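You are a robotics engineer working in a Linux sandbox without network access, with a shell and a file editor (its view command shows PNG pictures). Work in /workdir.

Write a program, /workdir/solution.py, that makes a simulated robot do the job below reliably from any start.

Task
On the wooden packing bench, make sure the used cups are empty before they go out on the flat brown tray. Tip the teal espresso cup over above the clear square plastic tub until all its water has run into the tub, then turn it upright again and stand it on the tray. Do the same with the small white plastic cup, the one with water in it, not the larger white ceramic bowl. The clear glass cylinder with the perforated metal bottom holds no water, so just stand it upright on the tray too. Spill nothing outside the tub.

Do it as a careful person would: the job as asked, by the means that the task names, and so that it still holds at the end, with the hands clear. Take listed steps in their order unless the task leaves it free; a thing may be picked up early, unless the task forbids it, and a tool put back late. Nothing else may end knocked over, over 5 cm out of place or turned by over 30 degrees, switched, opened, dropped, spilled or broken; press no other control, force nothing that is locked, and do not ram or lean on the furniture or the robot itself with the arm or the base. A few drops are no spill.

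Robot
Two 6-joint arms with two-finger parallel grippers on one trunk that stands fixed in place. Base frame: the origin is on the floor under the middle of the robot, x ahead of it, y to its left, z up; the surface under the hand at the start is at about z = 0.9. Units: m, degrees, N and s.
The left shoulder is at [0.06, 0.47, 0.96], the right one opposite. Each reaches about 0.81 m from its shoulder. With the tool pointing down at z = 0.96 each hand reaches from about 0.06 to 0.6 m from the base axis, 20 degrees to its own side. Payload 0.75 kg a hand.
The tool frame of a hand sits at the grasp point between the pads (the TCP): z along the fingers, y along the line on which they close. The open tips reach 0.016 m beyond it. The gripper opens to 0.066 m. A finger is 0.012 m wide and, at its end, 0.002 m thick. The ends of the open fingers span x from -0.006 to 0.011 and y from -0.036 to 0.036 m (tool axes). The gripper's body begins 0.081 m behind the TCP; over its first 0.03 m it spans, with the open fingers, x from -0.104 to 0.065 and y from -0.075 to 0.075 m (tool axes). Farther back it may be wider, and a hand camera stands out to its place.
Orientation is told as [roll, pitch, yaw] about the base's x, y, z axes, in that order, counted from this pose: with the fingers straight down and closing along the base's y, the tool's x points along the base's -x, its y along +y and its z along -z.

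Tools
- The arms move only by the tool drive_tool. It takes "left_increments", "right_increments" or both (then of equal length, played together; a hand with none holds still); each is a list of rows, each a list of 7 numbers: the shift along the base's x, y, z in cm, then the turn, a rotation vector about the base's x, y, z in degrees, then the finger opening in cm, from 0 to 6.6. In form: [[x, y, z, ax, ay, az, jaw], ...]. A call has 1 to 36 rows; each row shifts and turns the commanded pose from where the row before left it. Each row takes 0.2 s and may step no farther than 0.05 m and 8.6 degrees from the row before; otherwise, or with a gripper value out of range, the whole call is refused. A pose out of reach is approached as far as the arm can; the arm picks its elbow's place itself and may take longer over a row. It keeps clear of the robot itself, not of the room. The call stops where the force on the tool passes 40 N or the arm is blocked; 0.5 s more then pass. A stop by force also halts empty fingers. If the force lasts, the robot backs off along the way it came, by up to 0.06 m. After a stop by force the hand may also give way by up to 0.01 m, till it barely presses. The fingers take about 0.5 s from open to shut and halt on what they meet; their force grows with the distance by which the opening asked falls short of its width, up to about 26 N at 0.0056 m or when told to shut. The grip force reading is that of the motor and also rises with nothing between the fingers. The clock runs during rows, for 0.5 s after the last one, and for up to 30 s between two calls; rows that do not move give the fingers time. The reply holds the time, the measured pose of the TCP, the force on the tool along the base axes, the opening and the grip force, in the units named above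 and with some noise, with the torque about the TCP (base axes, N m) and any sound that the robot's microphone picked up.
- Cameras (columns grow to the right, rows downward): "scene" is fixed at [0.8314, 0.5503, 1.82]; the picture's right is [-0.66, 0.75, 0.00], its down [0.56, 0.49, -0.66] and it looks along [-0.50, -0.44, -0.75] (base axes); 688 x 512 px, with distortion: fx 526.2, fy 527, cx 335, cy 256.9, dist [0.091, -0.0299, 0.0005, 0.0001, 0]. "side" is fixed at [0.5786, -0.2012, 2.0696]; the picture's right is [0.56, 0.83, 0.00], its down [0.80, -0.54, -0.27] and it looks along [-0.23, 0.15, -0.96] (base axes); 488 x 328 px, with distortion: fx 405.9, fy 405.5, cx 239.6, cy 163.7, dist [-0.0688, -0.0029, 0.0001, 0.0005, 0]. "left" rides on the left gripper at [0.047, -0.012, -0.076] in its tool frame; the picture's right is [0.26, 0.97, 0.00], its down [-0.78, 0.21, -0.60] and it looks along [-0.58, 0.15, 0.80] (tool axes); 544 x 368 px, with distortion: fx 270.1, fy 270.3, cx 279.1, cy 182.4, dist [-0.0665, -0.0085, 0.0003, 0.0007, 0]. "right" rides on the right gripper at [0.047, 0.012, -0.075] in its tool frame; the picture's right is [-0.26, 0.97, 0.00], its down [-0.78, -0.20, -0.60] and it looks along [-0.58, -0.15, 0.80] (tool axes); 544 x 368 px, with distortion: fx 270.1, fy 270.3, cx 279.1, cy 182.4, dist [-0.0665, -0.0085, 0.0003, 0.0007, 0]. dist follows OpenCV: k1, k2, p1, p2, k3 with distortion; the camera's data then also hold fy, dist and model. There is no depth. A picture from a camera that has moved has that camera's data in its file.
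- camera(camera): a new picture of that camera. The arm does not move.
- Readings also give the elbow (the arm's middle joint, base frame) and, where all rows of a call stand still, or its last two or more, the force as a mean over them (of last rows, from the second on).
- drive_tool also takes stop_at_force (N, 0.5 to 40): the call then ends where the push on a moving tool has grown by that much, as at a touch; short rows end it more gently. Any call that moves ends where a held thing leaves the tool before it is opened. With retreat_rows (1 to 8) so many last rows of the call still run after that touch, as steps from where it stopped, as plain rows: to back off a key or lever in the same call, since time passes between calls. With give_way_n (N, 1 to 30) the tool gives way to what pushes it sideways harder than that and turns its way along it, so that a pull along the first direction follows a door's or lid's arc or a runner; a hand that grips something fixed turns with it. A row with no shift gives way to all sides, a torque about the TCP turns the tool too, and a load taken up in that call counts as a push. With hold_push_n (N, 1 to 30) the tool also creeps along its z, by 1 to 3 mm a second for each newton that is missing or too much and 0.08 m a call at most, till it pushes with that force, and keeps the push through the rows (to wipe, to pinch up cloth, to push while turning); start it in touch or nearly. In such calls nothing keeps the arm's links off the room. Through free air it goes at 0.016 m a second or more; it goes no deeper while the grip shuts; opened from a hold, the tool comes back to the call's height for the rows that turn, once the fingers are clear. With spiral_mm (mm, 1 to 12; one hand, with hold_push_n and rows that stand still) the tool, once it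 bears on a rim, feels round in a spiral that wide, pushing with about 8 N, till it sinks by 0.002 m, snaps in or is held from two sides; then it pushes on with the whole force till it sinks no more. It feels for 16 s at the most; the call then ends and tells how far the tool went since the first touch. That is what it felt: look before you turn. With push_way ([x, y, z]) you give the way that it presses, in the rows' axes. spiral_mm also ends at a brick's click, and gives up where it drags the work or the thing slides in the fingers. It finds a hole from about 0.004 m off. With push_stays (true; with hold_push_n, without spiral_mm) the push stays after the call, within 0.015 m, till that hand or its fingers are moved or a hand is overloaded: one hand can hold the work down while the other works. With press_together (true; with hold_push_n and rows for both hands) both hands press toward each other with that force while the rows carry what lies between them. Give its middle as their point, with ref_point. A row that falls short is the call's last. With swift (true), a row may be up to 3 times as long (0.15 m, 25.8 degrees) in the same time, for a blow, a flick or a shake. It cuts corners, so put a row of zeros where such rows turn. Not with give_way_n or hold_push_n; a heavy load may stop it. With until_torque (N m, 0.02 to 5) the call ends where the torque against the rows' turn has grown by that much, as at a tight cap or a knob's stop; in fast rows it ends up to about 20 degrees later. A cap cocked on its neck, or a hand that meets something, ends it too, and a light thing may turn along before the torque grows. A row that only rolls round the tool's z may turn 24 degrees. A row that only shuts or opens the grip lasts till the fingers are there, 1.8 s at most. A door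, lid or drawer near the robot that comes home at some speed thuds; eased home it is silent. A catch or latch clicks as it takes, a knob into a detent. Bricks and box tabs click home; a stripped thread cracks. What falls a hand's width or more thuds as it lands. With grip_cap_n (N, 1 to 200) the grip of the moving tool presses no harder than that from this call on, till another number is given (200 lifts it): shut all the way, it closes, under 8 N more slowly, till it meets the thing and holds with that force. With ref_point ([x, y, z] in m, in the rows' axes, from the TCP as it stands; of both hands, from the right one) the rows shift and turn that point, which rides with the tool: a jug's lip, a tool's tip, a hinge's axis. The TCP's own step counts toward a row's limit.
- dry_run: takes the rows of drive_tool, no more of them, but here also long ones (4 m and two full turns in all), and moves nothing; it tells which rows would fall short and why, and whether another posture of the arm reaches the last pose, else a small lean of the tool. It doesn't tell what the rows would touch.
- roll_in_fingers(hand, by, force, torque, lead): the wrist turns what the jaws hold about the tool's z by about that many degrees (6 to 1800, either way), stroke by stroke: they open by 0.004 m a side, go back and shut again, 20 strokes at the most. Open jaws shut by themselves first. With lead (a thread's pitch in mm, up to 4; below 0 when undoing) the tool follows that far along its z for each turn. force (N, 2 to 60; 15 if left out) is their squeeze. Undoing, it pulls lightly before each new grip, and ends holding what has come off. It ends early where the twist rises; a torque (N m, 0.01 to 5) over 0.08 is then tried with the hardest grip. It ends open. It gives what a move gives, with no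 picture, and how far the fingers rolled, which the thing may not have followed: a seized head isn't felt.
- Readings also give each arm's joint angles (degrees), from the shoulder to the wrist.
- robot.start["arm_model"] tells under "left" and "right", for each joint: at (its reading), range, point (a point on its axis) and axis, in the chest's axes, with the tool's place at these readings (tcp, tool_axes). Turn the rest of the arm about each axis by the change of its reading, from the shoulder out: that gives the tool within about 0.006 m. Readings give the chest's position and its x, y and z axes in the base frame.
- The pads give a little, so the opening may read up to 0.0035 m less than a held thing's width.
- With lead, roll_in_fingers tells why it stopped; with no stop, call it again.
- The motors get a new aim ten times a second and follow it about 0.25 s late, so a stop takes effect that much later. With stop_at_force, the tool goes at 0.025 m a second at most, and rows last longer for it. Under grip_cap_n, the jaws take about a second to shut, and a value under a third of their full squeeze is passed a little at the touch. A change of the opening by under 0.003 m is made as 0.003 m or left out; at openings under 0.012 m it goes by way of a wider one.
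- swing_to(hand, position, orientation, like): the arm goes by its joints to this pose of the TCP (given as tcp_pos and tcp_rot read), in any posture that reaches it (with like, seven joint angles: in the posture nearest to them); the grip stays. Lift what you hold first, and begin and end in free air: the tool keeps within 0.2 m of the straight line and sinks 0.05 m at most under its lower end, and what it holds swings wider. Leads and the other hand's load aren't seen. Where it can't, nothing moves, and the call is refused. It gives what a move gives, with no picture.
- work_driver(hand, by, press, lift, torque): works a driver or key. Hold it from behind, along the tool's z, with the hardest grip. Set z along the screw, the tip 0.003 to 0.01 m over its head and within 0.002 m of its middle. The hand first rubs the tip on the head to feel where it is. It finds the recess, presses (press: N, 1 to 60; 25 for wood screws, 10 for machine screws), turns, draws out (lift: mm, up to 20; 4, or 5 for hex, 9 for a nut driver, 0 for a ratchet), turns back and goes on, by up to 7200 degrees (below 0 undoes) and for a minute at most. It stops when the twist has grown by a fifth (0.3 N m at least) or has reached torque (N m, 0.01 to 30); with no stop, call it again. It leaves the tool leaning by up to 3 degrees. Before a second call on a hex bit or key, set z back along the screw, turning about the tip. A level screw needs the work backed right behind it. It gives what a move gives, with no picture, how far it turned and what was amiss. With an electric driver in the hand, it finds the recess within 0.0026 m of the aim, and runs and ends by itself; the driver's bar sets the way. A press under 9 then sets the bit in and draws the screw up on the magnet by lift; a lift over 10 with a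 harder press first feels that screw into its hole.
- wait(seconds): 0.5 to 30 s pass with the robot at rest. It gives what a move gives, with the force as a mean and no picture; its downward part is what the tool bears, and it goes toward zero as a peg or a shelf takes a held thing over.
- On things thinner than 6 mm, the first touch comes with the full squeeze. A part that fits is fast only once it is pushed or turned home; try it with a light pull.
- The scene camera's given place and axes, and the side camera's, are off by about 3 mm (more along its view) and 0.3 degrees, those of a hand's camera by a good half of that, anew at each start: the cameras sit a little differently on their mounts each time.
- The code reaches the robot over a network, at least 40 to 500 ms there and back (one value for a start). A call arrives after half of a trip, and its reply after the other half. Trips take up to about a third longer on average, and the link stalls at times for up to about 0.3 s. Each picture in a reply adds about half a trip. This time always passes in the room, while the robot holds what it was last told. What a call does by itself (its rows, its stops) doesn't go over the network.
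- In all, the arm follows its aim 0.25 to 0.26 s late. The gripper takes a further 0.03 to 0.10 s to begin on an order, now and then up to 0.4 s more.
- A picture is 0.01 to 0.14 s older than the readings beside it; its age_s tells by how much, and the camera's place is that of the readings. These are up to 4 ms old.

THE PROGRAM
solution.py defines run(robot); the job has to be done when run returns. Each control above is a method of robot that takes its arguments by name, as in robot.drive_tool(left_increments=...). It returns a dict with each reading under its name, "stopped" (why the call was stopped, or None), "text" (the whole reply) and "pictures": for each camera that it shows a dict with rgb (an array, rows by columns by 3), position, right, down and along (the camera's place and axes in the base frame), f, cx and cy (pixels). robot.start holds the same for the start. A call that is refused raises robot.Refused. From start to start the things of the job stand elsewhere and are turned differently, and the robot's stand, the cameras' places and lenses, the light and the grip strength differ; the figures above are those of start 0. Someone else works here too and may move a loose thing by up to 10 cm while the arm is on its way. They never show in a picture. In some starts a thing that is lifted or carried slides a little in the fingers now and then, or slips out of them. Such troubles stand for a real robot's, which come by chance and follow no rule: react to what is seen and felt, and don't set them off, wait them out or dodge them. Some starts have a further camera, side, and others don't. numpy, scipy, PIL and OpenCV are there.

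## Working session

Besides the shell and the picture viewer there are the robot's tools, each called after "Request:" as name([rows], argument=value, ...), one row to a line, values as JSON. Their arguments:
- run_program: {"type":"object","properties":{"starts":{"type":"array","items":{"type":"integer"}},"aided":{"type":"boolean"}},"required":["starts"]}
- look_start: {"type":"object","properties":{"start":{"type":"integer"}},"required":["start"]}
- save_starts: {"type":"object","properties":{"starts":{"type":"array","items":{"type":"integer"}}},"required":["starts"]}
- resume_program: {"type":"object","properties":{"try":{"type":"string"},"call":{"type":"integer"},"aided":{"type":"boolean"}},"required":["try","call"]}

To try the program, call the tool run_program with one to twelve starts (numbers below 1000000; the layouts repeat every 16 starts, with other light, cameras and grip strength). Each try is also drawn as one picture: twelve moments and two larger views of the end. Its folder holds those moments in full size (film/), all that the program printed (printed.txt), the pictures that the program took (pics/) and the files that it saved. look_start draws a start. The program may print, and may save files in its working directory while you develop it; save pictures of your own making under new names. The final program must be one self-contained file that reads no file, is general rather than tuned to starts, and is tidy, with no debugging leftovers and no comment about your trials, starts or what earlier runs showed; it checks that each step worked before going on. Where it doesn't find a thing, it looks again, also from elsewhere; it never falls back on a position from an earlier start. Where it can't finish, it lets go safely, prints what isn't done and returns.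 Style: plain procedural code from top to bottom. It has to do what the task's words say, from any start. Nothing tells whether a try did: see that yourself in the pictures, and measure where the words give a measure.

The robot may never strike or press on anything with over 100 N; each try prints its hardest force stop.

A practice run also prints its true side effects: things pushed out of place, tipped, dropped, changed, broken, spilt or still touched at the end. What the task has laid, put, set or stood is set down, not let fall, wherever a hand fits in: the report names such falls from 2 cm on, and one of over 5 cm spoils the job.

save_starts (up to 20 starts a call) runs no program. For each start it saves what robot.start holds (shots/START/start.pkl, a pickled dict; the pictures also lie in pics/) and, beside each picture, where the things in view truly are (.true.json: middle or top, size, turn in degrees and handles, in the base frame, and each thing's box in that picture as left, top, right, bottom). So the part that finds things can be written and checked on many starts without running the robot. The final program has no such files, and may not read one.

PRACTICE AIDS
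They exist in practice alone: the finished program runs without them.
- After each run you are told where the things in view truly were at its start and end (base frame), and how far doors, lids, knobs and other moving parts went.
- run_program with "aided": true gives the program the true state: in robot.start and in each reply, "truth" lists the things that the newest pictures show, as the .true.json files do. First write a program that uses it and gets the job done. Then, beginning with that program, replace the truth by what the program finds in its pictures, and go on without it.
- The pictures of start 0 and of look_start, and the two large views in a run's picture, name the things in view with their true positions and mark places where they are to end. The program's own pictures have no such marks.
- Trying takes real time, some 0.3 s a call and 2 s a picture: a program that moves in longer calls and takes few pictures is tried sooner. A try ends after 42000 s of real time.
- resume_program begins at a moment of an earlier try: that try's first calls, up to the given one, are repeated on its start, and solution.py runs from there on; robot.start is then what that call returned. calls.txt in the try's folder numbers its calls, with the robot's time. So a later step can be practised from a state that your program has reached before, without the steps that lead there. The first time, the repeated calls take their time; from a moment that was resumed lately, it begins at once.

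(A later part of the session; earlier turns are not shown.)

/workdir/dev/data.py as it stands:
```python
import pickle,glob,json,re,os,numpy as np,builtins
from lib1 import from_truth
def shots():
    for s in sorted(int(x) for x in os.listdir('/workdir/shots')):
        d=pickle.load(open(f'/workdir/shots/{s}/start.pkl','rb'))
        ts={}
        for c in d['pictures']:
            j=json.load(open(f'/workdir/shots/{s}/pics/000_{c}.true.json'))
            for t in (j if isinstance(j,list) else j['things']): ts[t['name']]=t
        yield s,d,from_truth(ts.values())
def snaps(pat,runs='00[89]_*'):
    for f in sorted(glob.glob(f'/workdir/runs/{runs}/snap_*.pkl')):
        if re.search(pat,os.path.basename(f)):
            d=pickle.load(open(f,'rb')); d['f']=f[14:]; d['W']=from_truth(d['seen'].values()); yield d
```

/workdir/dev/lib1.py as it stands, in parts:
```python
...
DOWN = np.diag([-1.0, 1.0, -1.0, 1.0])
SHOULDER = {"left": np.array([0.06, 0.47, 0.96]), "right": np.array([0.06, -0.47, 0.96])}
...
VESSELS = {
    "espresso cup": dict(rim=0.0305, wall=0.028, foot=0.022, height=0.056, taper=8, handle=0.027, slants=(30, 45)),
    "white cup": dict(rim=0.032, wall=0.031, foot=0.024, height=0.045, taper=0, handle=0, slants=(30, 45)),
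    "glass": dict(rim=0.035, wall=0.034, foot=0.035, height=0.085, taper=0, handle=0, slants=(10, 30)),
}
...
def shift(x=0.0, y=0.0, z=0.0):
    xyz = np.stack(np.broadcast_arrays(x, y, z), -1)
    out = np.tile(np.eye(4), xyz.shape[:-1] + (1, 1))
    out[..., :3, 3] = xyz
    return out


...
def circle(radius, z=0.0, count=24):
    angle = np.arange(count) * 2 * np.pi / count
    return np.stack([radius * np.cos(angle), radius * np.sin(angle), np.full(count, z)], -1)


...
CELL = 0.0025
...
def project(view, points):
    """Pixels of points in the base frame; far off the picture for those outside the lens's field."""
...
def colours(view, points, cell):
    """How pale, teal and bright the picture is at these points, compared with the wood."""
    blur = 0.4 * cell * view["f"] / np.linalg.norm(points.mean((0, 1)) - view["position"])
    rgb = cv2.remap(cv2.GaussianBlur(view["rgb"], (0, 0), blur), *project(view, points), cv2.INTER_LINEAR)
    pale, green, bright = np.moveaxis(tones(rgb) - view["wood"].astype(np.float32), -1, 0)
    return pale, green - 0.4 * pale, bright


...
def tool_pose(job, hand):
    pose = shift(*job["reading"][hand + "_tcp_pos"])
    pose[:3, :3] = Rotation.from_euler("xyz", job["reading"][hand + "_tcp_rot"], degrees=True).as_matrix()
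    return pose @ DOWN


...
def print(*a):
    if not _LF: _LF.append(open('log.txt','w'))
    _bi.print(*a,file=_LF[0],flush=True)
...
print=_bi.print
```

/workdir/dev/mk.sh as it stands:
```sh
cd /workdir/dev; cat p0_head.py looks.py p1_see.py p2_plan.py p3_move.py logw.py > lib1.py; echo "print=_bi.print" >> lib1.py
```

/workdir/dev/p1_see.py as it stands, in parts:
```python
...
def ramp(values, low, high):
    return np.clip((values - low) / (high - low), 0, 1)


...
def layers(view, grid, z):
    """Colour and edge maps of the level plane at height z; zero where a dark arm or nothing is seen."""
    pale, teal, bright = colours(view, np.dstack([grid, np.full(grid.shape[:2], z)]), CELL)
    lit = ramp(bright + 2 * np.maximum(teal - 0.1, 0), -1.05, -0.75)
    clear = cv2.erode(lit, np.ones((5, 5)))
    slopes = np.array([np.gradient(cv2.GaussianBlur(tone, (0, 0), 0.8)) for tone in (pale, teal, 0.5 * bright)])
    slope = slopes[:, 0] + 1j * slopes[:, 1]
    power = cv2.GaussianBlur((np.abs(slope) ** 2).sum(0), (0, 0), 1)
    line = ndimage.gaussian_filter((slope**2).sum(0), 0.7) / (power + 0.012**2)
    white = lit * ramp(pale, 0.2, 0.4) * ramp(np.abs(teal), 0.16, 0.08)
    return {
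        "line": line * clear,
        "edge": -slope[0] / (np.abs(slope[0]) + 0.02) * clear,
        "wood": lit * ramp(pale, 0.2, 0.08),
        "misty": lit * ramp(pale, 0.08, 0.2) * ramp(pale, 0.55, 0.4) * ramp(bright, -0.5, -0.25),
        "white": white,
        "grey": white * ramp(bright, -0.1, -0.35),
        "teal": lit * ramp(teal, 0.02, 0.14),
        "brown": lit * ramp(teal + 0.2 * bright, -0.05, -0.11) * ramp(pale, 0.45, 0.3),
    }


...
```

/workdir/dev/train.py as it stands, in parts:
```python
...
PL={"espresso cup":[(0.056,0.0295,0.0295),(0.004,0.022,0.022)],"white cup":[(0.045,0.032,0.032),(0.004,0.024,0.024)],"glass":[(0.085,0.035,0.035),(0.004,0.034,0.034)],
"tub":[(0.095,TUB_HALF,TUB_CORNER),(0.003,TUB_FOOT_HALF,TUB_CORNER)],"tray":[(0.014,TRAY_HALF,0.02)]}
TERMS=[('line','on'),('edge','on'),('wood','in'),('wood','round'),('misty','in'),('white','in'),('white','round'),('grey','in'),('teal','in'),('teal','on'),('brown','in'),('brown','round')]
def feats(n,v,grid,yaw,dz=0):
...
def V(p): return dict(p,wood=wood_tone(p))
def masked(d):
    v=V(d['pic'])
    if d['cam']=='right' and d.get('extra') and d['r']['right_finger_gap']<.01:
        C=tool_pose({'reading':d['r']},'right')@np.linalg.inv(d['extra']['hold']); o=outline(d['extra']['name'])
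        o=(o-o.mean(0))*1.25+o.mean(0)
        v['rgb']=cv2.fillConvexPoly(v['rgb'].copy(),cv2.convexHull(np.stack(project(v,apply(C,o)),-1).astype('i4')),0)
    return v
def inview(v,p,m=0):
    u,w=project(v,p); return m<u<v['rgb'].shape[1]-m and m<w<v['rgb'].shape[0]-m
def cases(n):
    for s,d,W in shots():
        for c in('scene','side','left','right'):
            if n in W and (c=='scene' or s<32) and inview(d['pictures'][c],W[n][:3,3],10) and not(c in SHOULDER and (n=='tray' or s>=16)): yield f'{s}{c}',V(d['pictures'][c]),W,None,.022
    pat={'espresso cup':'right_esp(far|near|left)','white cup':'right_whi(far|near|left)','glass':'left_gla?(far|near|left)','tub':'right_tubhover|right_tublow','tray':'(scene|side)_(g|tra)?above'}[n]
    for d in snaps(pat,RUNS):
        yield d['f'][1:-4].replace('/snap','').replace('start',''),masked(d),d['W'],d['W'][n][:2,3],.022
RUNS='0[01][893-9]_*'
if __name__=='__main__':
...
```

View /workdir/dev/m1.png

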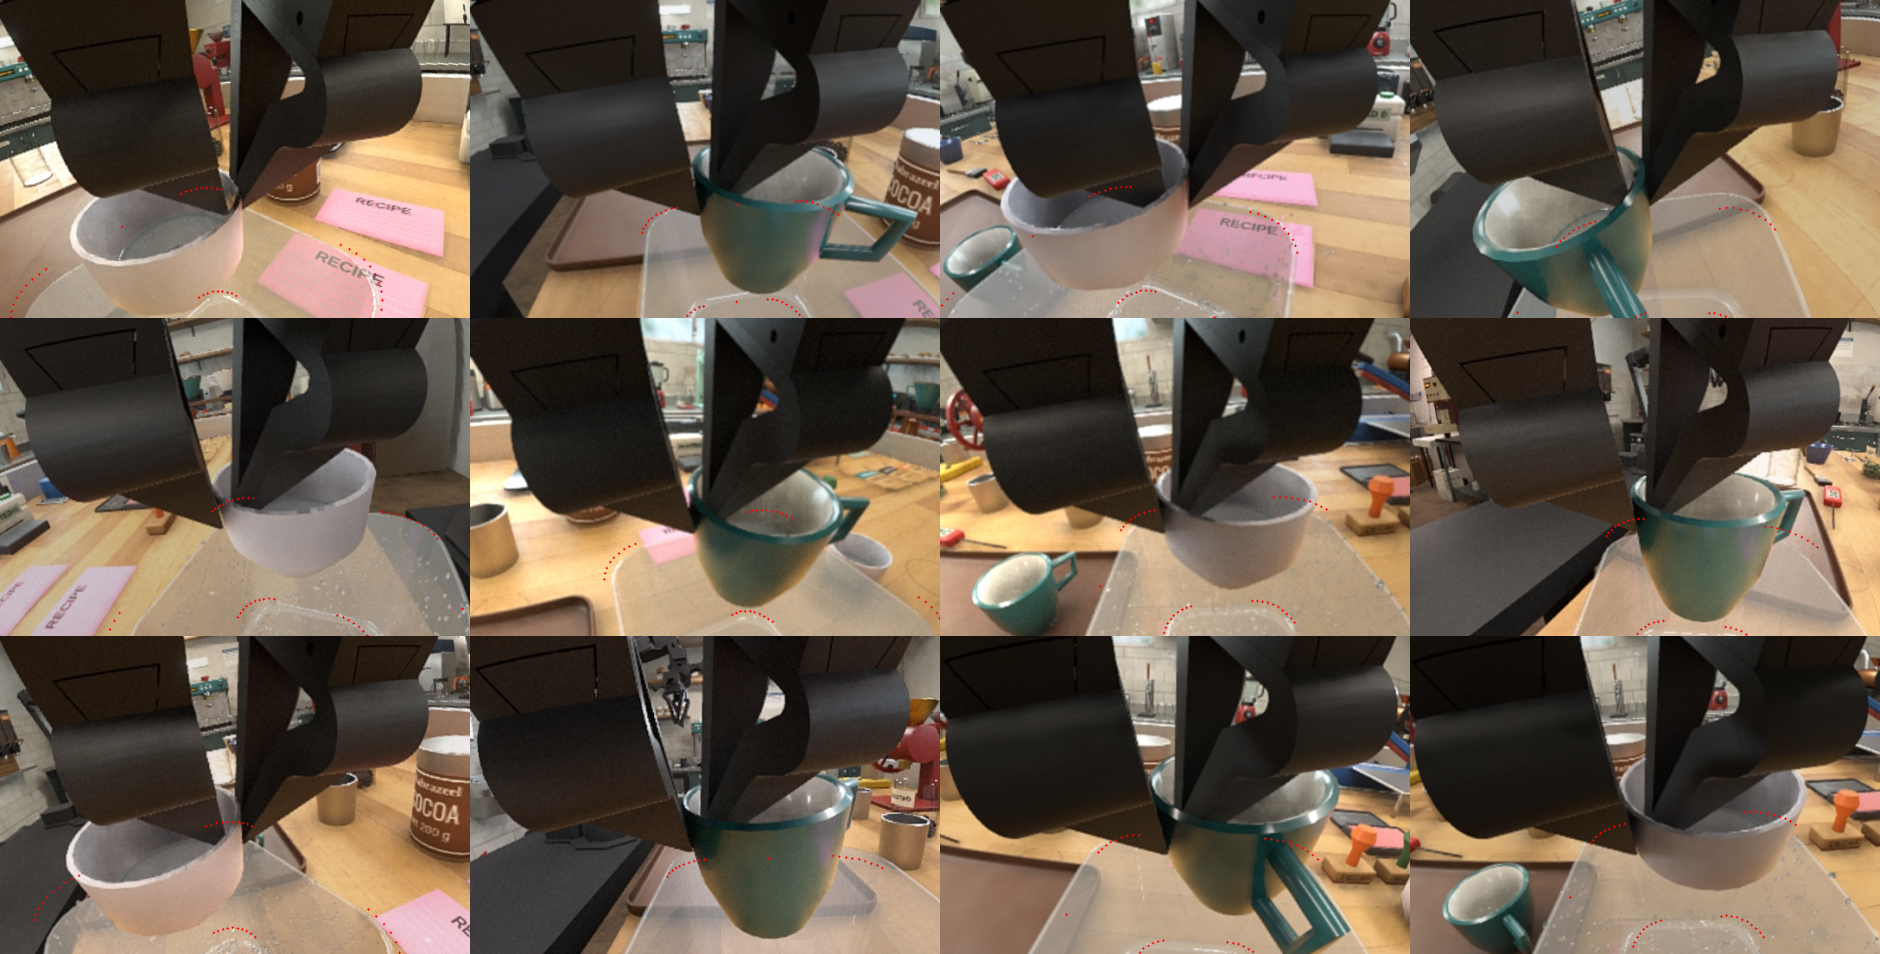

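```bash
cd /workdir/dev; python3 - <<'E'
s=open('train.py').read()
s=s.replace("'tub':'right_tubhover|right_tublow'","'tub':'(scene|side)_(tubhover|tublow|entry|whinear)'")
s=s.replace("not(c in SHOULDER and (n=='tray' or s>=16))","c not in SHOULDER")
s=s.replace("'espresso cup':'right_esp(far|near|left)','white cup':'right_whi(far|near|left)','glass':'left_gla?(far|near|left)'","'espresso cup':'right_esp(far|near|left)|(scene|side)_final','white cup':'right_whi(far|near|left)|(scene|side)_final','glass':'left_gl.*(far|near|left)|(scene|side)_final'")
s=s.replace("RUNS='0[01][893-9]_*'","RUNS='0[01][3-9]_*'").replace("    for d in snaps(pat,RUNS):\n","    for d in snaps(pat,RUNS):\n        if int(d['f'][:3])<8 or n not in d['W'] or (n in VESSELS and [t for k,t in d['seen'].items() if k==n][0]['tilt']>10): continue\n")
open('train.py','w').write(s)
E
(for n in "espresso cup" "white cup" glass; do python3 train.py "$n"; done & for n in tub; do python3 train.py $n; done; wait); sed -i 's/show=8/show=10/' fit.py; for n in "espresso cup" "white cup" glass tub; do python3 fit.py "$n" 0.006; done
```

```text
espresso cup top:line/on=0.31 top:wood/in=-0.29 top:misty/in=0.49 top:white/in=1.37 top:white/round=-0.69 top:grey/in=0.18 top:teal/in=-2.29 top:teal/on=4.97 foot:wood/in=-0.73 foot:misty/in=-1.12 foot:white/in=-0.35 foot:grey/in=0.22 foot:teal/in=0.58 foot:brown/in=0.15 b -2.25
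pos [1.08 2.28 2.9  3.31 4.54] neg [-0.06  1.19  1.37  1.68  3.32] wrong 2 of 197
  -0.19 pos 1.88 neg 2.07 09_10_062_side_final [ 2. -2.] [ 0.46 -0.54]
  -0.05 pos 2.55 neg 2.60 10side [ 3. -2.] [ 0.54 -0.32]
  0.03 pos 1.08 neg 1.06 13_10_109_side_final [0. 2.] [ 0.35 -0.09]
  0.39 pos 3.71 neg 3.32 8scene [ 3. -2.] [0.62 0.47]
  0.55 pos 2.27 neg 1.71 16side [-3. -0.] [ 0.4  -0.35]
  0.68 pos 2.16 neg 1.47 17side [ 4. -7.] [ 0.52 -0.4 ]
  0.69 pos 2.03 neg 1.34 26side [ 5. -7.] [ 0.48 -0.54]
  0.70 pos 1.91 neg 1.21 14scene [ 2. -7.] [0.39 0.4 ]
  0.79 pos 2.12 neg 1.34 21side [ 3. -1.] [ 0.52 -0.5 ]
  0.79 pos 2.46 neg 1.67 19side [3. 3.] [ 0.58 -0.45]
white cup top:line/on=2.19 top:misty/in=-1.58 top:white/in=0.56 top:grey/in=1.19 top:brown/in=-2.33 foot:line/on=0.51 foot:wood/in=-0.56 foot:misty/in=0.46 foot:white/in=0.73 foot:grey/in=0.06 foot:brown/in=3.08 foot:brown/round=-0.40 b -3.95
pos [2.82 3.47 4.31 4.65 6.15] neg [0.32 2.65 3.13 3.99 4.86] wrong 1 of 197
  -0.00 pos 4.68 neg 4.68 7scene [ 0. -1.] [0.65 0.15]
  0.10 pos 4.81 neg 4.71 23side [-2. -1.] [0.66 0.16]
  0.10 pos 3.41 neg 3.31 13_9_080_right_whileft [  0. -18.] [0.37 0.14]
  0.16 pos 4.68 neg 4.52 48scene [ 3. -5.] [0.61 0.1 ]
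  0.26 pos 4.90 neg 4.63 0side [-2.  2.] [0.61 0.1 ]
  0.27 pos 3.26 neg 2.99 13_0_089_right_whileft [5. 2.] [0.34 0.2 ]
  0.35 pos 2.87 neg 2.52 13_1_080_right_whileft [2. 2.] [ 0.47 -0.13]
  0.48 pos 4.72 neg 4.23 38scene [ 2. -2.] [ 0.6  -0.06]
  0.53 pos 4.63 neg 4.11 16side [-4. -2.] [0.62 0.1 ]
  0.57 pos 3.99 neg 3.42 8scene [15.  4.] [0.28 0.22]
glass top:line/on=1.47 top:misty/in=-0.24 top:grey/in=-0.24 top:brown/in=0.54 foot:line/on=0.18 foot:edge/on=1.20 foot:wood/in=-0.44 foot:misty/in=0.41 foot:white/in=1.96 foot:white/round=-3.37 foot:grey/in=-2.03 foot:teal/on=-1.91 b -2.1
pos [-1.6   2.05  2.7   3.13  4.41] neg [0.1  0.84 1.19 1.57 2.55] wrong 1 of 230
  -2.26 pos -1.60 neg 0.67 09_16_061_scene_final [ 8. 20.] [0.27 0.14]
  0.15 pos 1.49 neg 1.34 8scene [0. 0.] [0.55 0.  ]
  0.54 pos 2.07 neg 1.53 19scene [-4. -7.] [ 0.43 -0.49]
  0.70 pos 1.19 neg 0.49 09_8_061_scene_final [-8.  0.] [0.42 0.07]
  0.75 pos 2.23 neg 1.48 13_18_089_left_glanear [  5. -20.] [0.46 0.22]
  0.79 pos 2.07 neg 1.28 1scene [ 5. -4.] [ 0.53 -0.54]
  0.81 pos 2.10 neg 1.29 47scene [ 0. -0.] [ 0.35 -0.19]
  0.86 pos 2.64 neg 1.78 13_18_085_left_glafar [  2. -18.] [0.53 0.26]
  0.94 pos 2.44 neg 1.51 7scene [ 1. -5.] [0.64 0.16]
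  0.94 pos 1.47 neg 0.52 09_15_038_left_gl30near [-2.  8.] [0.34 0.41]
tub top:line/on=2.95 top:edge/on=0.59 top:wood/in=-1.89 top:misty/in=-0.43 top:grey/in=0.54 top:brown/in=-0.20 foot:line/on=1.17 foot:edge/on=1.13 foot:wood/in=-1.39 foot:white/round=-0.88 foot:grey/in=0.41 foot:brown/round=-0.06 b -1.94
pos [1.31 2.04 2.91 3.36 4.46] neg [0.2  0.8  0.98 1.16 1.51] wrong 0 of 200
  0.56 pos 1.31 neg 0.75 09_16_016_side_entry [-2. -2.] [ 0.4  -0.11]
  0.76 pos 1.59 neg 0.83 13_3_017_side_tubhover [0. 2.] [ 0.59 -0.21]
  1.04 pos 1.87 neg 0.83 13_10_021_side_tublow [0. 2.] [ 0.44 -0.3 ]
  1.12 pos 2.00 neg 0.88 13_23_016_scene_tubhover [  0. -10.] [ 0.53 -0.12]
  1.13 pos 2.04 neg 0.91 13_18_062_side_tublow [0. 0.] [ 0.49 -0.25]
  1.20 pos 1.66 neg 0.46 13_23_020_scene_tublow [ 2. -8.] [ 0.44 -0.1 ]
  1.21 pos 1.89 neg 0.68 13_12_058_side_tubhover [-2.  2.] [ 0.42 -0.2 ]
  1.35 pos 2.34 neg 0.99 13_18_021_side_tublow [0. 0.] [ 0.43 -0.24]
  1.37 pos 2.56 neg 1.20 13_1_016_scene_tubhover [ 5. -2.] [ 0.55 -0.32]
  1.37 pos 2.68 neg 1.32 46scene [10.  4.] [ 0.48 -0.27]
```

```bash
cd /workdir/dev; cat > cf.py <<'E'
from train import *
S={s:(d,W) for s,d,W in shots()}
r=[]
for a in sys.argv[1:]:
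    n,s,c,x,y=a.split(','); n={'e':'espresso cup','w':'white cup','g':'glass'}[n]; d,W=S[int(s)]; v=d['pictures'][c]; col=[]
    for p in (W[n][:3,3],np.array([float(x),float(y),W[n][2,3]])):
        u,w=project(v,p); col.append(cv2.resize(cv2.getRectSubPix(np.ascontiguousarray(v['rgb'][...,::-1]),(64,64),(float(u),float(w))),(190,190),interpolation=cv2.INTER_CUBIC))
    col=np.vstack(col); cv2.putText(col,s+c,(4,16),0,.55,(0,255,0),2); r.append(col)
cv2.imwrite('m1.png',np.hstack(r))
E
python3 cf.py w,7,scene,.65,.15 w,23,side,.66,.16 w,48,scene,.61,.1 w,0,side,.61,.1 w,38,scene,.6,-.06 w,8,scene,.28,.22 e,10,side,.54,-.32 e,8,scene,.62,.47 e,16,side,.4,-.35 g,8,scene,.55,0
```

```text
(no output)
```

View /workdir/dev/m1.png

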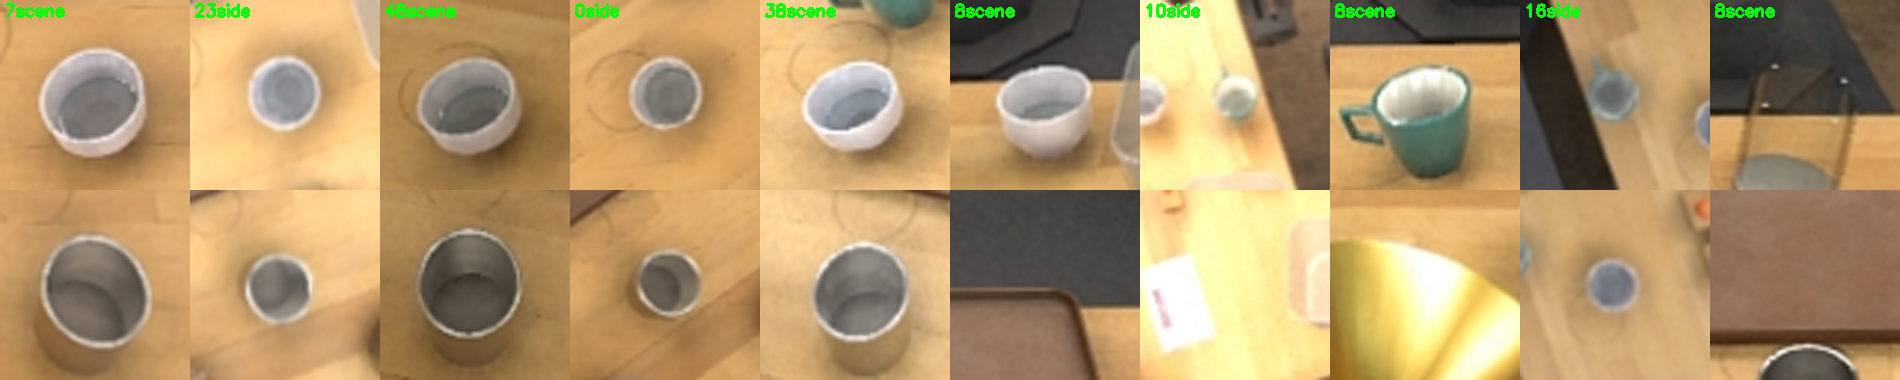

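```bash
cd /workdir/dev; python3 - <<'E'
from train import *
import collections
A=collections.defaultdict(list)
for s,d,W in shots():
    for c in('scene','side'):
        v=V(d['pictures'][c]); j=json.load(open(f'/workdir/shots/{s}/pics/000_{c}.true.json')); ts=j if isinstance(j,list) else j['things']
        for t in ts:
            if not inview(v,np.array(t['centre']),10) or not(.05<t['size'][1]<.1 and t['size'][2]>.03): continue
            o=np.array([*t['centre'][:2],t['foot_top_z'][1]])
            if t['name']=='espresso cup': o=W['espresso cup'][:3,3]
            r=t['size'][1]/2
            g=np.array([o+circle(q*r,0,32) for q in(.2,.4,.6,.75)]); p=np.array(colours(v,g,CELL)).reshape(3,-1)
            g=np.array([o+circle(q*r,0,64) for q in(.85,.95)]); q=np.array(colours(v,g,CELL)).reshape(3,-1)
            A[t['name'],c].append([*np.median(p,1),*np.median(q,1)])
for k in sorted(A):
    if len(A[k])>8: print(k,len(A[k]),' | '.join(str(x) for x in np.percentile(A[k],[2,50,98],axis=0).T.round(2)))
E
```

```text
('cupping bowl', 'scene') 12 [0.51 1.49 1.56] | [-0.02  0.05  0.08] | [-1.55 -1.22 -0.9 ] | [0.4  0.99 1.43] | [-0.04 -0.01  0.04] | [-1.48 -0.91 -0.78]
('cupping bowl', 'side') 23 [0.43 1.41 1.5 ] | [-0.07  0.04  0.07] | [-2.05 -1.37 -0.87] | [0.32 0.92 1.24] | [-0.04 -0.02  0.01] | [-1.63 -0.95 -0.77]
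('espresso cup', 'scene') 56 [0.46 0.52 0.59] | [-0.01  0.    0.02] | [-0.56 -0.27  0.  ] | [0.34 0.59 0.7 ] | [0.01 0.03 0.06] | [-0.48 -0.24 -0.07]
('espresso cup', 'side') 56 [0.44 0.51 0.55] | [0.01 0.01 0.03] | [-0.64 -0.53 -0.21] | [0.42 0.5  0.59] | [0.01 0.03 0.05] | [-0.41 -0.3  -0.08]
('grounds cylinder', 'scene') 56 [-0.08  0.07  0.49] | [-0.03 -0.01  0.01] | [-0.94 -0.07  0.05] | [-0.05  0.07  0.37] | [-0.03 -0.01  0.01] | [-0.78 -0.13  0.  ]
('grounds cylinder', 'side') 56 [0.09 0.4  0.53] | [-0.03 -0.01  0.02] | [-0.21 -0.05  0.09] | [0.08 0.16 0.45] | [-0.02 -0.01  0.  ] | [-0.26 -0.1   0.01]
('powder measure', 'scene') 56 [0.54 0.61 0.68] | [-0.05 -0.03 -0.02] | [-0.52 -0.4  -0.11] | [0.34 0.54 0.62] | [-0.05 -0.03 -0.01] | [-0.18 -0.08 -0.  ]
('powder measure', 'side') 56 [0.51 0.59 0.62] | [-0.03 -0.02 -0.01] | [-0.57 -0.48 -0.26] | [0.42 0.48 0.54] | [-0.04 -0.03  0.02] | [-0.23 -0.14 -0.02]
```

```bash
cd /workdir/dev; python3 - <<'E'
s=open('p1_see.py').read()
s=s.replace('''        "teal": lit * ramp(teal, 0.02, 0.14),''','''        "lilac": white * ramp(pale - 2 * teal, 0.45, 0.62) * ramp(bright, -0.75, -0.5),
        "teal": lit * ramp(teal, 0.01, 0.12) * ramp(pale, 0.15, 0.35),''')
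open('p1_see.py','w').write(s)
s=open('train.py').read()
s=s.replace("('brown','round')]","('brown','round'),('lilac','in'),('lilac','on'),('lilac','round'),('white','on'),('grey','on')]")
open('train.py','w').write(s)
E
sh mk.sh; (for n in "espresso cup" "white cup" glass; do python3 train.py "$n"; done & for n in tub tray; do python3 train.py $n; done; wait); sed -i 's/show=10/show=6/' fit.py; for n in "espresso cup" "white cup" glass tub tray; do python3 fit.py "$n" 0.01; done
```

```text
espresso cup top:line/on=1.01 top:wood/in=-0.05 top:misty/in=0.44 top:white/in=0.39 top:white/round=-0.35 top:teal/in=-1.15 top:teal/on=3.67 top:lilac/in=-0.33 top:white/on=0.13 top:grey/on=0.65 foot:line/on=0.11 foot:wood/in=-0.71 foot:misty/in=-1.01 foot:white/in=-0.19 foot:teal/in=0.37 foot:lilac/in=-0.34 b -1.86
pos [1.29 2.04 2.57 2.88 3.96] neg [0.13 0.82 0.96 1.26 1.81] wrong 0 of 197
  0.39 pos 2.20 neg 1.81 10side [0. 0.] [ 0.55 -0.65]
  0.40 pos 1.70 neg 1.30 09_10_062_side_final [0. 0.] [ 0.47 -0.53]
  0.97 pos 2.34 neg 1.37 16side [-3. -0.] [ 0.63 -0.66]
  1.01 pos 1.29 neg 0.28 13_10_109_side_final [-2.  0.] [ 0.35 -0.09]
  1.02 pos 1.99 neg 0.97 14scene [ 2. -7.] [0.39 0.4 ]
  1.10 pos 2.04 neg 0.94 26side [ 8. -7.] [0.48 0.26]
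white cup top:line/on=0.25 top:white/in=-0.52 top:white/round=-0.63 top:grey/in=1.80 top:brown/in=-0.20 top:lilac/in=1.30 top:lilac/round=-0.83 top:white/on=1.59 top:grey/on=-2.18 foot:wood/in=-0.12 foot:brown/in=1.79 foot:brown/round=-0.22 foot:lilac/in=0.28 foot:grey/on=0.67 b -2.84
pos [2.2  2.64 3.43 3.78 4.57] neg [0.38 1.67 1.98 2.39 2.74] wrong 0 of 197
  0.57 pos 2.31 neg 1.74 10side [0. 2.] [0.27 0.48]
  0.71 pos 2.39 neg 1.68 08_4_008_right_whifar [-20.  -8.] [ 0.54 -0.49]
  0.75 pos 2.57 neg 1.82 13_9_080_right_whileft [ -2. -20.] [0.37 0.13]
  0.79 pos 2.58 neg 1.79 13_23_086_right_whinear [10.  0.] [ 0.58 -0.17]
  0.80 pos 2.86 neg 2.06 13_23_060_right_whinear [10.  0.] [ 0.54 -0.19]
  0.82 pos 2.67 neg 1.86 13_1_080_right_whileft [2. 0.] [ 0.47 -0.13]
glass top:line/on=1.09 top:misty/in=-0.18 top:brown/in=0.26 top:lilac/in=-0.04 top:grey/on=0.14 foot:line/on=0.34 foot:edge/on=1.23 foot:wood/in=-0.31 foot:misty/in=0.05 foot:white/in=1.32 foot:white/round=-2.49 foot:grey/in=-1.97 foot:teal/on=-1.82 foot:lilac/in=-0.40 foot:lilac/round=-0.03 foot:white/on=0.41 foot:grey/on=0.81 b -1.77
pos [-0.61  1.66  2.3   2.69  3.77] neg [0.13 0.56 0.93 1.24 2.01] wrong 1 of 230
  -0.90 pos -0.61 neg 0.29 09_16_061_scene_final [ 8. 20.] [0.27 0.15]
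  0.22 pos 1.38 neg 1.16 8scene [0. 0.] [0.56 0.49]
  0.65 pos 1.63 neg 0.98 47scene [ 2. -0.] [ 0.35 -0.19]
  0.76 pos 2.00 neg 1.25 19scene [ -4. -10.] [ 0.42 -0.49]
  0.84 pos 1.77 neg 0.93 13_18_089_left_glanear [  2. -20.] [0.45 0.22]
  0.88 pos 1.83 neg 0.95 4scene [ 6. -5.] [ 0.43 -0.21]
tub top:line/on=2.58 top:edge/on=0.61 top:wood/in=-1.48 top:misty/in=-0.34 top:grey/in=0.17 top:brown/in=-0.06 top:grey/on=0.52 foot:line/on=1.16 foot:edge/on=0.96 foot:wood/in=-1.04 foot:white/round=-0.62 foot:grey/in=0.41 foot:brown/round=-0.07 b -1.97
pos [1.26 1.96 2.77 3.2  4.19] neg [0.35 0.9  1.04 1.22 1.54] wrong 0 of 200
  0.46 pos 1.26 neg 0.81 09_16_016_side_entry [-2. -2.] [ 0.4  -0.11]
  0.73 pos 1.61 neg 0.87 13_3_017_side_tubhover [0. 2.] [ 0.59 -0.21]
  0.92 pos 1.81 neg 0.89 13_10_021_side_tublow [0. 2.] [ 0.44 -0.3 ]
  1.00 pos 1.78 neg 0.78 13_12_058_side_tubhover [-2.  2.] [ 0.42 -0.2 ]
  1.02 pos 1.95 neg 0.93 13_18_062_side_tublow [0. 0.] [ 0.49 -0.25]
  1.07 pos 1.92 neg 0.84 13_23_016_scene_tubhover [  0. -10.] [ 0.53 -0.12]
tray top:line/on=5.04 top:edge/on=0.15 top:wood/in=-1.37 top:wood/round=0.58 top:misty/in=-1.82 top:brown/in=1.32 top:brown/round=-2.78 b -2.12
pos [1.73 2.   2.62 2.94 3.97] neg [0.49 1.19 1.32 1.56 1.85] wrong 0 of 179
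  0.32 pos 1.88 neg 1.56 09_11_025_scene_above [10. -8.] [0.39 0.13]
  0.46 pos 1.80 neg 1.34 54scene [5. 5.] [0.38 0.06]
  0.47 pos 2.03 neg 1.56 11scene [10. -8.] [0.39 0.13]
  0.47 pos 2.00 neg 1.52 09_23_055_scene_gabove [ 5. -2.] [0.44 0.18]
  0.51 pos 2.00 neg 1.49 13_23_132_scene_traabove [ 5. -2.] [0.44 0.18]
  0.73 pos 1.77 neg 1.04 09_16_025_scene_above [10. -2.] [0.39 0.07]
```

```bash
cd /workdir/dev; cat > sel.py <<'E'
import sys,pickle,numpy as np
from train import PL,TERMS
from scipy.optimize import minimize
n=sys.argv[1]; K=int(sys.argv[2]); D=pickle.load(open(f'/tmp/F_{n[:3]}.pkl','rb'))
names=[f'{"top" if i==0 else "foot"}:{l}/{r}' for i in range(len(PL[n])) for l,r in TERMS]
D=[(t,P.astype('f4'),e,N.astype('f4'),g) for t,P,e,N,g in D if '09_16_061' not in t]
sign=np.array([{'line/on':1,'edge/on':1,'wood/in':-1,'wood/round':1,'white/round':-1,'brown/round':-1,'lilac/round':-1}.get(k.split(':')[1],0) for k in names])
ban=set(sys.argv[3:]); on=np.array([k not in ban for k in names])
w=np.array([1. if 'line' in k or 'edge' in k else 0 for k in names]); NEG=[]
def fit(on,POS,NG):
    def f(x):
        ww=x[:-1]; p=POS@ww+x[-1]; q=NG@ww+x[-1]
        hp=np.clip(1-p,0,None); hq=np.clip(1+q,0,None); hub=lambda h:np.where(h<1,h*h/2,h-.5)
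        gp=-np.minimum(hp,1)/len(p); gq=3*np.minimum(hq,1)/len(q)
        return hub(hp).mean()+3*hub(hq).mean()+.003*(ww@ww),np.concatenate([gp@POS+gq@NG+.006*ww,[gp.sum()+gq.sum()]])
    bd=[(0,0) if not o else (1.,None) if k=='top:line/on' else (0,None) if s>0 else (None,0) if s<0 else (None,None) for o,s,k in zip(on,sign,names)]+[(None,None)]
    r=minimize(f,np.zeros(len(names)+1),jac=True,bounds=bd,method='L-BFGS-B'); return r.fun,r.x
def mine():
    NEG.extend(N[(N@w).argsort()[-1:]] for t,P,e,N,g in D)
    return np.array([P[(P@w).argmax()] for t,P,e,N,g in D]),np.vstack(NEG[-6*len(D):]+NEG[:2*len(D)])
for it in range(5): PN=mine(); x=fit(on,*PN)[1]; w=x[:-1]
while on.sum()>K:
    c=[i for i in np.argsort(np.where(on,abs(w),99))[:min(on.sum(),8)] if i]
    i=min(c,key=lambda i:fit(on&(np.arange(len(on))!=i),*PN)[0]); on[i]=False; x=fit(on,*PN)[1]; w=x[:-1]
    if on.sum()%2==0: PN=mine()
for it in range(3): PN=mine(); x=fit(on,*PN)[1]; w=x[:-1]
print(n,' '.join(f'{k}={v:.2f}' for k,v in zip(names,w) if abs(v)>.02),'b',x[-1].round(2))
R=sorted(((P@w).max()-(N@w).max(),(P@w).max(),(N@w).max(),t) for t,P,e,N,g in D)
print('  pos',np.percentile([r[1] for r in R],[0,2,5,25,50,100]).round(2),'neg',np.percentile([r[2] for r in R],[0,50,75,95,98,100]).round(2))
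for r in R[:4]: print('  %.2f pos %.2f neg %.2f'%r[:3],*r[3:])
E
(python3 sel.py "espresso cup" 6 foot:brown/in top:brown/in;  python3 sel.py glass 7 foot:brown/in top:brown/in foot:teal/on top:teal/on foot:teal/in top:teal/in) > /tmp/a.txt & python3 sel.py "white cup" 7 foot:brown/in top:brown/in; python3 sel.py tub 6; python3 sel.py tray 4; wait; cat /tmp/a.txt
```

```text
white cup top:line/on=1.00 top:white/in=-2.43 top:grey/in=2.69 top:lilac/in=1.97 top:white/on=1.40 top:grey/on=-2.60 foot:white/in=-0.63 b -1.46
  pos [0.69 0.87 1.07 1.86 2.41 2.9 ] neg [0.07 0.46 0.64 1.09 1.34 2.28]
  -0.22 pos 2.06 neg 2.28 8scene
  0.20 pos 0.69 neg 0.48 08_4_008_right_whifar
  0.22 pos 0.89 neg 0.66 13_12_047_right_whinear
  0.23 pos 0.77 neg 0.53 10side
tub top:line/on=3.09 top:wood/in=-2.23 top:grey/on=1.31 foot:line/on=1.04 foot:edge/on=1.23 foot:wood/in=-1.23 b -2.42
  pos [1.68 2.04 2.3  3.28 3.71 4.83] neg [0.65 1.25 1.47 1.71 1.86 2.09]
  0.71 pos 1.68 neg 0.97 09_16_016_side_entry
  0.94 pos 2.03 neg 1.09 13_12_058_side_tubhover
  1.07 pos 2.03 neg 0.96 13_3_017_side_tubhover
  1.09 pos 1.90 neg 0.81 13_23_020_scene_tublow
tray top:line/on=6.35 top:wood/in=-1.34 top:misty/in=-1.93 top:brown/round=-1.38 b -1.74
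  pos [1.05 1.18 1.54 1.98 2.41 3.39] neg [0.08 0.88 1.09 1.34 1.42 2.19]
  0.18 pos 1.20 neg 1.02 54scene
  0.28 pos 1.05 neg 0.77 09_11_025_scene_above
  0.42 pos 1.19 neg 0.77 11scene
  0.52 pos 1.65 neg 1.13 13_23_132_scene_traabove
espresso cup top:line/on=1.46 top:teal/in=-2.35 top:teal/on=4.24 top:lilac/in=-0.85 top:grey/on=1.12 foot:teal/in=1.03 b -2.21
  pos [1.59 2.07 2.4  2.86 3.29 4.61] neg [0.58 1.13 1.31 1.65 1.81 2.43]
  0.18 pos 2.61 neg 2.43 10side
  0.23 pos 2.09 neg 1.86 09_10_062_side_final
  0.82 pos 2.65 neg 1.82 16side
  0.85 pos 1.59 neg 0.75 08_4_005_right_espnear
glass top:line/on=1.47 foot:edge/on=1.72 foot:misty/in=0.63 foot:white/in=1.49 foot:white/round=-3.59 foot:grey/in=-1.94 foot:white/on=0.93 b -2.46
  pos [1.45 1.95 2.19 3.02 3.53 4.85] neg [0.26 0.98 1.57 1.99 2.22 2.66]
  -0.15 pos 1.90 neg 2.05 8scene
  0.24 pos 2.03 neg 1.79 47scene
  0.31 pos 2.55 neg 2.24 19scene
  0.56 pos 2.54 neg 1.98 1scene
```

```bash
cd /workdir/dev; cat > lg.py <<'E'
# measured minus commanded pose after every call
from data import *
from lib1 import *
import sys,collections
A=collections.defaultdict(list)
for R in sorted(glob.glob(f'/workdir/runs/{sys.argv[1]}')):
    s=int(R.split('start')[1]); 
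    M=pickle.load(open(R+'/moves.pkl','rb')); aim={h:shift(.3,y,1.16)@DOWN for h,y in(('left',.47),('right',-.47))}
    tags={round(d['r']['time_s'],1):d['tag'] for d in snaps('.',os.path.basename(R))}
    for m in M:
        for h in SHOULDER:
            for row in m['k'].get(h+'_increments',[]):
                aim[h][:3,3]+=np.array(row[:3])/100; aim[h][:3,:3]=Rotation.from_rotvec(row[3:6],degrees=True).as_matrix()@aim[h][:3,:3]
            if h+'_increments' not in m['k']: continue
            T=tool_pose({'reading':m['r']},h)
            if m['r']['stopped'] or 'out of reach' in m['r']['text']: aim[h]=T; continue
            t=tags.get(round(m['r']['time_s'],1))
            if t: A[t].append([*(T-aim[h])[:3,3]*1e3,np.degrees(Rotation.from_matrix(T[:3,:3]@aim[h][:3,:3].T).magnitude())])
for k,v in A.items(): v=np.array(v); print(k,len(v),'mean',v.mean(0).round(1),'sd',v.std(0).round(1),'max',abs(v).max(0).round(0))
E
python3 lg.py '013*'; grep -n "rows" ../runs/013_start9/log.txt | cut -c1-60 | head -24
```

```text
espfar 12 mean [-0.8 -0.5  0.8  0.6] sd [1.3 1.8 2.8 0.3] max [3. 4. 6. 1.]
espnear 12 mean [-1.3  1.1 -3.3  1.1] sd [0.9 2.5 5.  0.8] max [ 3.  6. 15.  3.]
whifar 12 mean [-0.5  2.  -9.8  1.5] sd [1.4 0.9 5.  0.5] max [ 3.  3. 18.  3.]
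whinear 12 mean [-4.  -1.1 -3.6  0.9] sd [1.5 1.1 3.1 0.3] max [6. 3. 7. 1.]
whiat 12 mean [-4.  -1.  -3.8  0.9] sd [1.7 1.2 3.1 0.3] max [6. 3. 7. 1.]
tubhover 14 mean [-0.6 -1.5 -2.6  0.7] sd [1.3 1.3 3.5 0.4] max [ 3.  3. 12.  1.]
tublow 14 mean [  0.1   0.3 -13.7   2.1] sd [1.  0.9 7.6 0.9] max [ 2.  3. 26.  4.]
whimid 7 mean [-1.1  0.4 -8.5  1.6] sd [2.1 0.7 6.8 0.7] max [ 4.  2. 23.  3.]
whiend 7 mean [-0.2  0.7 -2.7  1. ] sd [1.1 0.8 1.4 0.1] max [1. 2. 5. 1.]
traabove 22 mean [-1.7 -0.  -5.6  1. ] sd [1.7 2.7 3.5 0.4] max [ 5.  5. 13.  2.]
whileft 7 mean [ -0.4  -0.6 -26.2   2.9] sd [1.  0.9 4.1 0.2] max [ 2.  2. 32.  3.]
glafar 10 mean [-1.9  0.9 -3.1  0.8] sd [2.5 2.2 5.5 0.5] max [ 5.  4. 15.  2.]
glanear 10 mean [-0.9 -0.4  0.7  0.3] sd [1.  0.5 1.1 0.1] max [2. 1. 2. 0.]
glaat 8 mean [-1.4 -0.8  0.8  0.3] sd [0.4 0.7 1.  0.1] max [2. 2. 2. 0.]
glaleft 8 mean [ -0.8   0.3 -11.8   1.4] sd [1.  0.8 3.7 0.6] max [ 2.  2. 16.  2.]
final 8 mean [ 2.8 -2.1 -7.4  1.3] sd [1.7 0.6 2.3 0.4] max [ 5.  3. 11.  2.]
espat 7 mean [-1.2 -1.  -0.4  0.6] sd [0.7 1.5 5.7 0.8] max [ 2.  3. 14.  3.]
espmid 7 mean [ -1.2   0.6 -12.8   2.1] sd [1.3 1.5 5.3 0.7] max [ 3.  3. 23.  4.]
espend 7 mean [-0.3  0.7 -5.9  1.5] sd [0.3 1.4 5.6 0.6] max [ 1.  4. 19.  3.]
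espleft 7 mean [ -1.4  -0.2 -21.8   2. ] sd [0.6 0.7 7.6 0.9] max [ 3.  1. 29.  3.]
1:1  rows6 t 1.9 right [0.3576, -0.5042, 1.0192] [9.4, -29.1
2:5 espfar rows6 t 4.0 right [0.382, -0.5018, 0.9906] [9.3, 
3:9 espnear rows6 t 6.2 right [0.401, -0.4958, 0.9562] [9.3,
4:13 espat rows1 t 7.5 right [0.4011, -0.4955, 0.9552] [9.2,
6:14 espat rows15 t 11.2 right [0.4863, -0.2791, 1.059] [9.7
8:18 tubhover rows14 t 15.2 right [0.4768, -0.2523, 0.9944] 
10:22 tublow rows18 t 19.7 right [0.4673, -0.2414, 1.0041] [
12:26 espmid rows14 t 23.5 right [0.4626, -0.2388, 1.0422] [
14:27 espmid rows3 t 24.8 right [0.4622, -0.2387, 1.0422] [-
15:31 espend rows21 t 30.0 right [0.4911, -0.2743, 1.0651] [
17:32 espend rows11 t 32.9 right [0.5303, -0.0757, 0.9841] [
19:36 traabove rows7 t 35.2 right [0.5321, -0.0753, 0.9546] 
21:37 traabove rows1 t 36.2 right [0.531, -0.0752, 0.9511] [
23:38 traabove rows6 t 38.0 right [0.5311, -0.0747, 1.0065] 
24:42 espleft rows13 t 41.7 right [0.5091, -0.4491, 1.0013] 
25:46 whifar rows6 t 43.8 right [0.5263, -0.4386, 0.9744] [0
26:50 whinear rows6 t 46.0 right [0.543, -0.4271, 0.9397] [0
27:54 whiat rows1 t 47.5 right [0.5453, -0.4275, 0.94] [0.0,
29:55 whiat rows13 t 50.8 right [0.4632, -0.2436, 1.0498] [-
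31:59 tubhover rows12 t 54.2 right [0.4872, -0.2612, 1.0056]
33:63 tublow rows19 t 58.9 right [0.4935, -0.2812, 1.008] [3
35:67 whimid rows15 t 62.8 right [0.4971, -0.2832, 1.0356] [
37:68 whimid rows3 t 64.0 right [0.497, -0.2832, 1.0354] [70
38:72 whiend rows20 t 68.9 right [0.4668, -0.2415, 1.057] [-
```

```bash
cd /workdir/dev; cat > em.py <<'E'
from train import *
rows=[]
for pat,n,h in eval(sys.argv[2]):
    r=[]
    for R in sorted(glob.glob(f'/workdir/runs/{sys.argv[1]}')):
        ds=list(snaps(pat,os.path.basename(R)))
        if not ds: r.append(np.zeros((SZ,SZ,3),'u1')) if 'SZ' in dir() else None; continue
        d=ds[-1]; SZ=min(240,1900//len(glob.glob(f'/workdir/runs/{sys.argv[1]}')))
        p=d['W'][n][:3,3] if d['r'][d['cam']+'_finger_gap' if d['cam'] in SHOULDER else 'right_finger_gap']>.01 else (tool_pose({'reading':d['r']},'right')@np.linalg.inv(d['extra']['hold']))[:3,3]
        u,v=project(d['pic'],p)
        im=cv2.resize(cv2.getRectSubPix(np.ascontiguousarray(d['pic']['rgb'][...,::-1]),(h,h),(float(u),float(v))),(SZ,SZ),interpolation=cv2.INTER_CUBIC)
        if d['cam'] in SHOULDER: im=im[::-1,::-1].copy()
        cv2.putText(im,R.split('start')[1]+' '+d['tag'],(4,16),0,.5,(0,255,0),2); r.append(im)
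    rows.append(np.hstack(r))
w=max(r.shape[1] for r in rows)
cv2.imwrite('m1.png',np.vstack([np.pad(r,((0,0),(0,w-r.shape[1]),(0,0))) for r in rows]))
E
python3 em.py '013*' "[('right_espmid','espresso cup',230),('right_espend','espresso cup',230),('side_final','espresso cup',40),('right_whimid','white cup',230),('right_whiend','white cup',230),('side_final','white cup',40)]"
```

```text
(no output)
```

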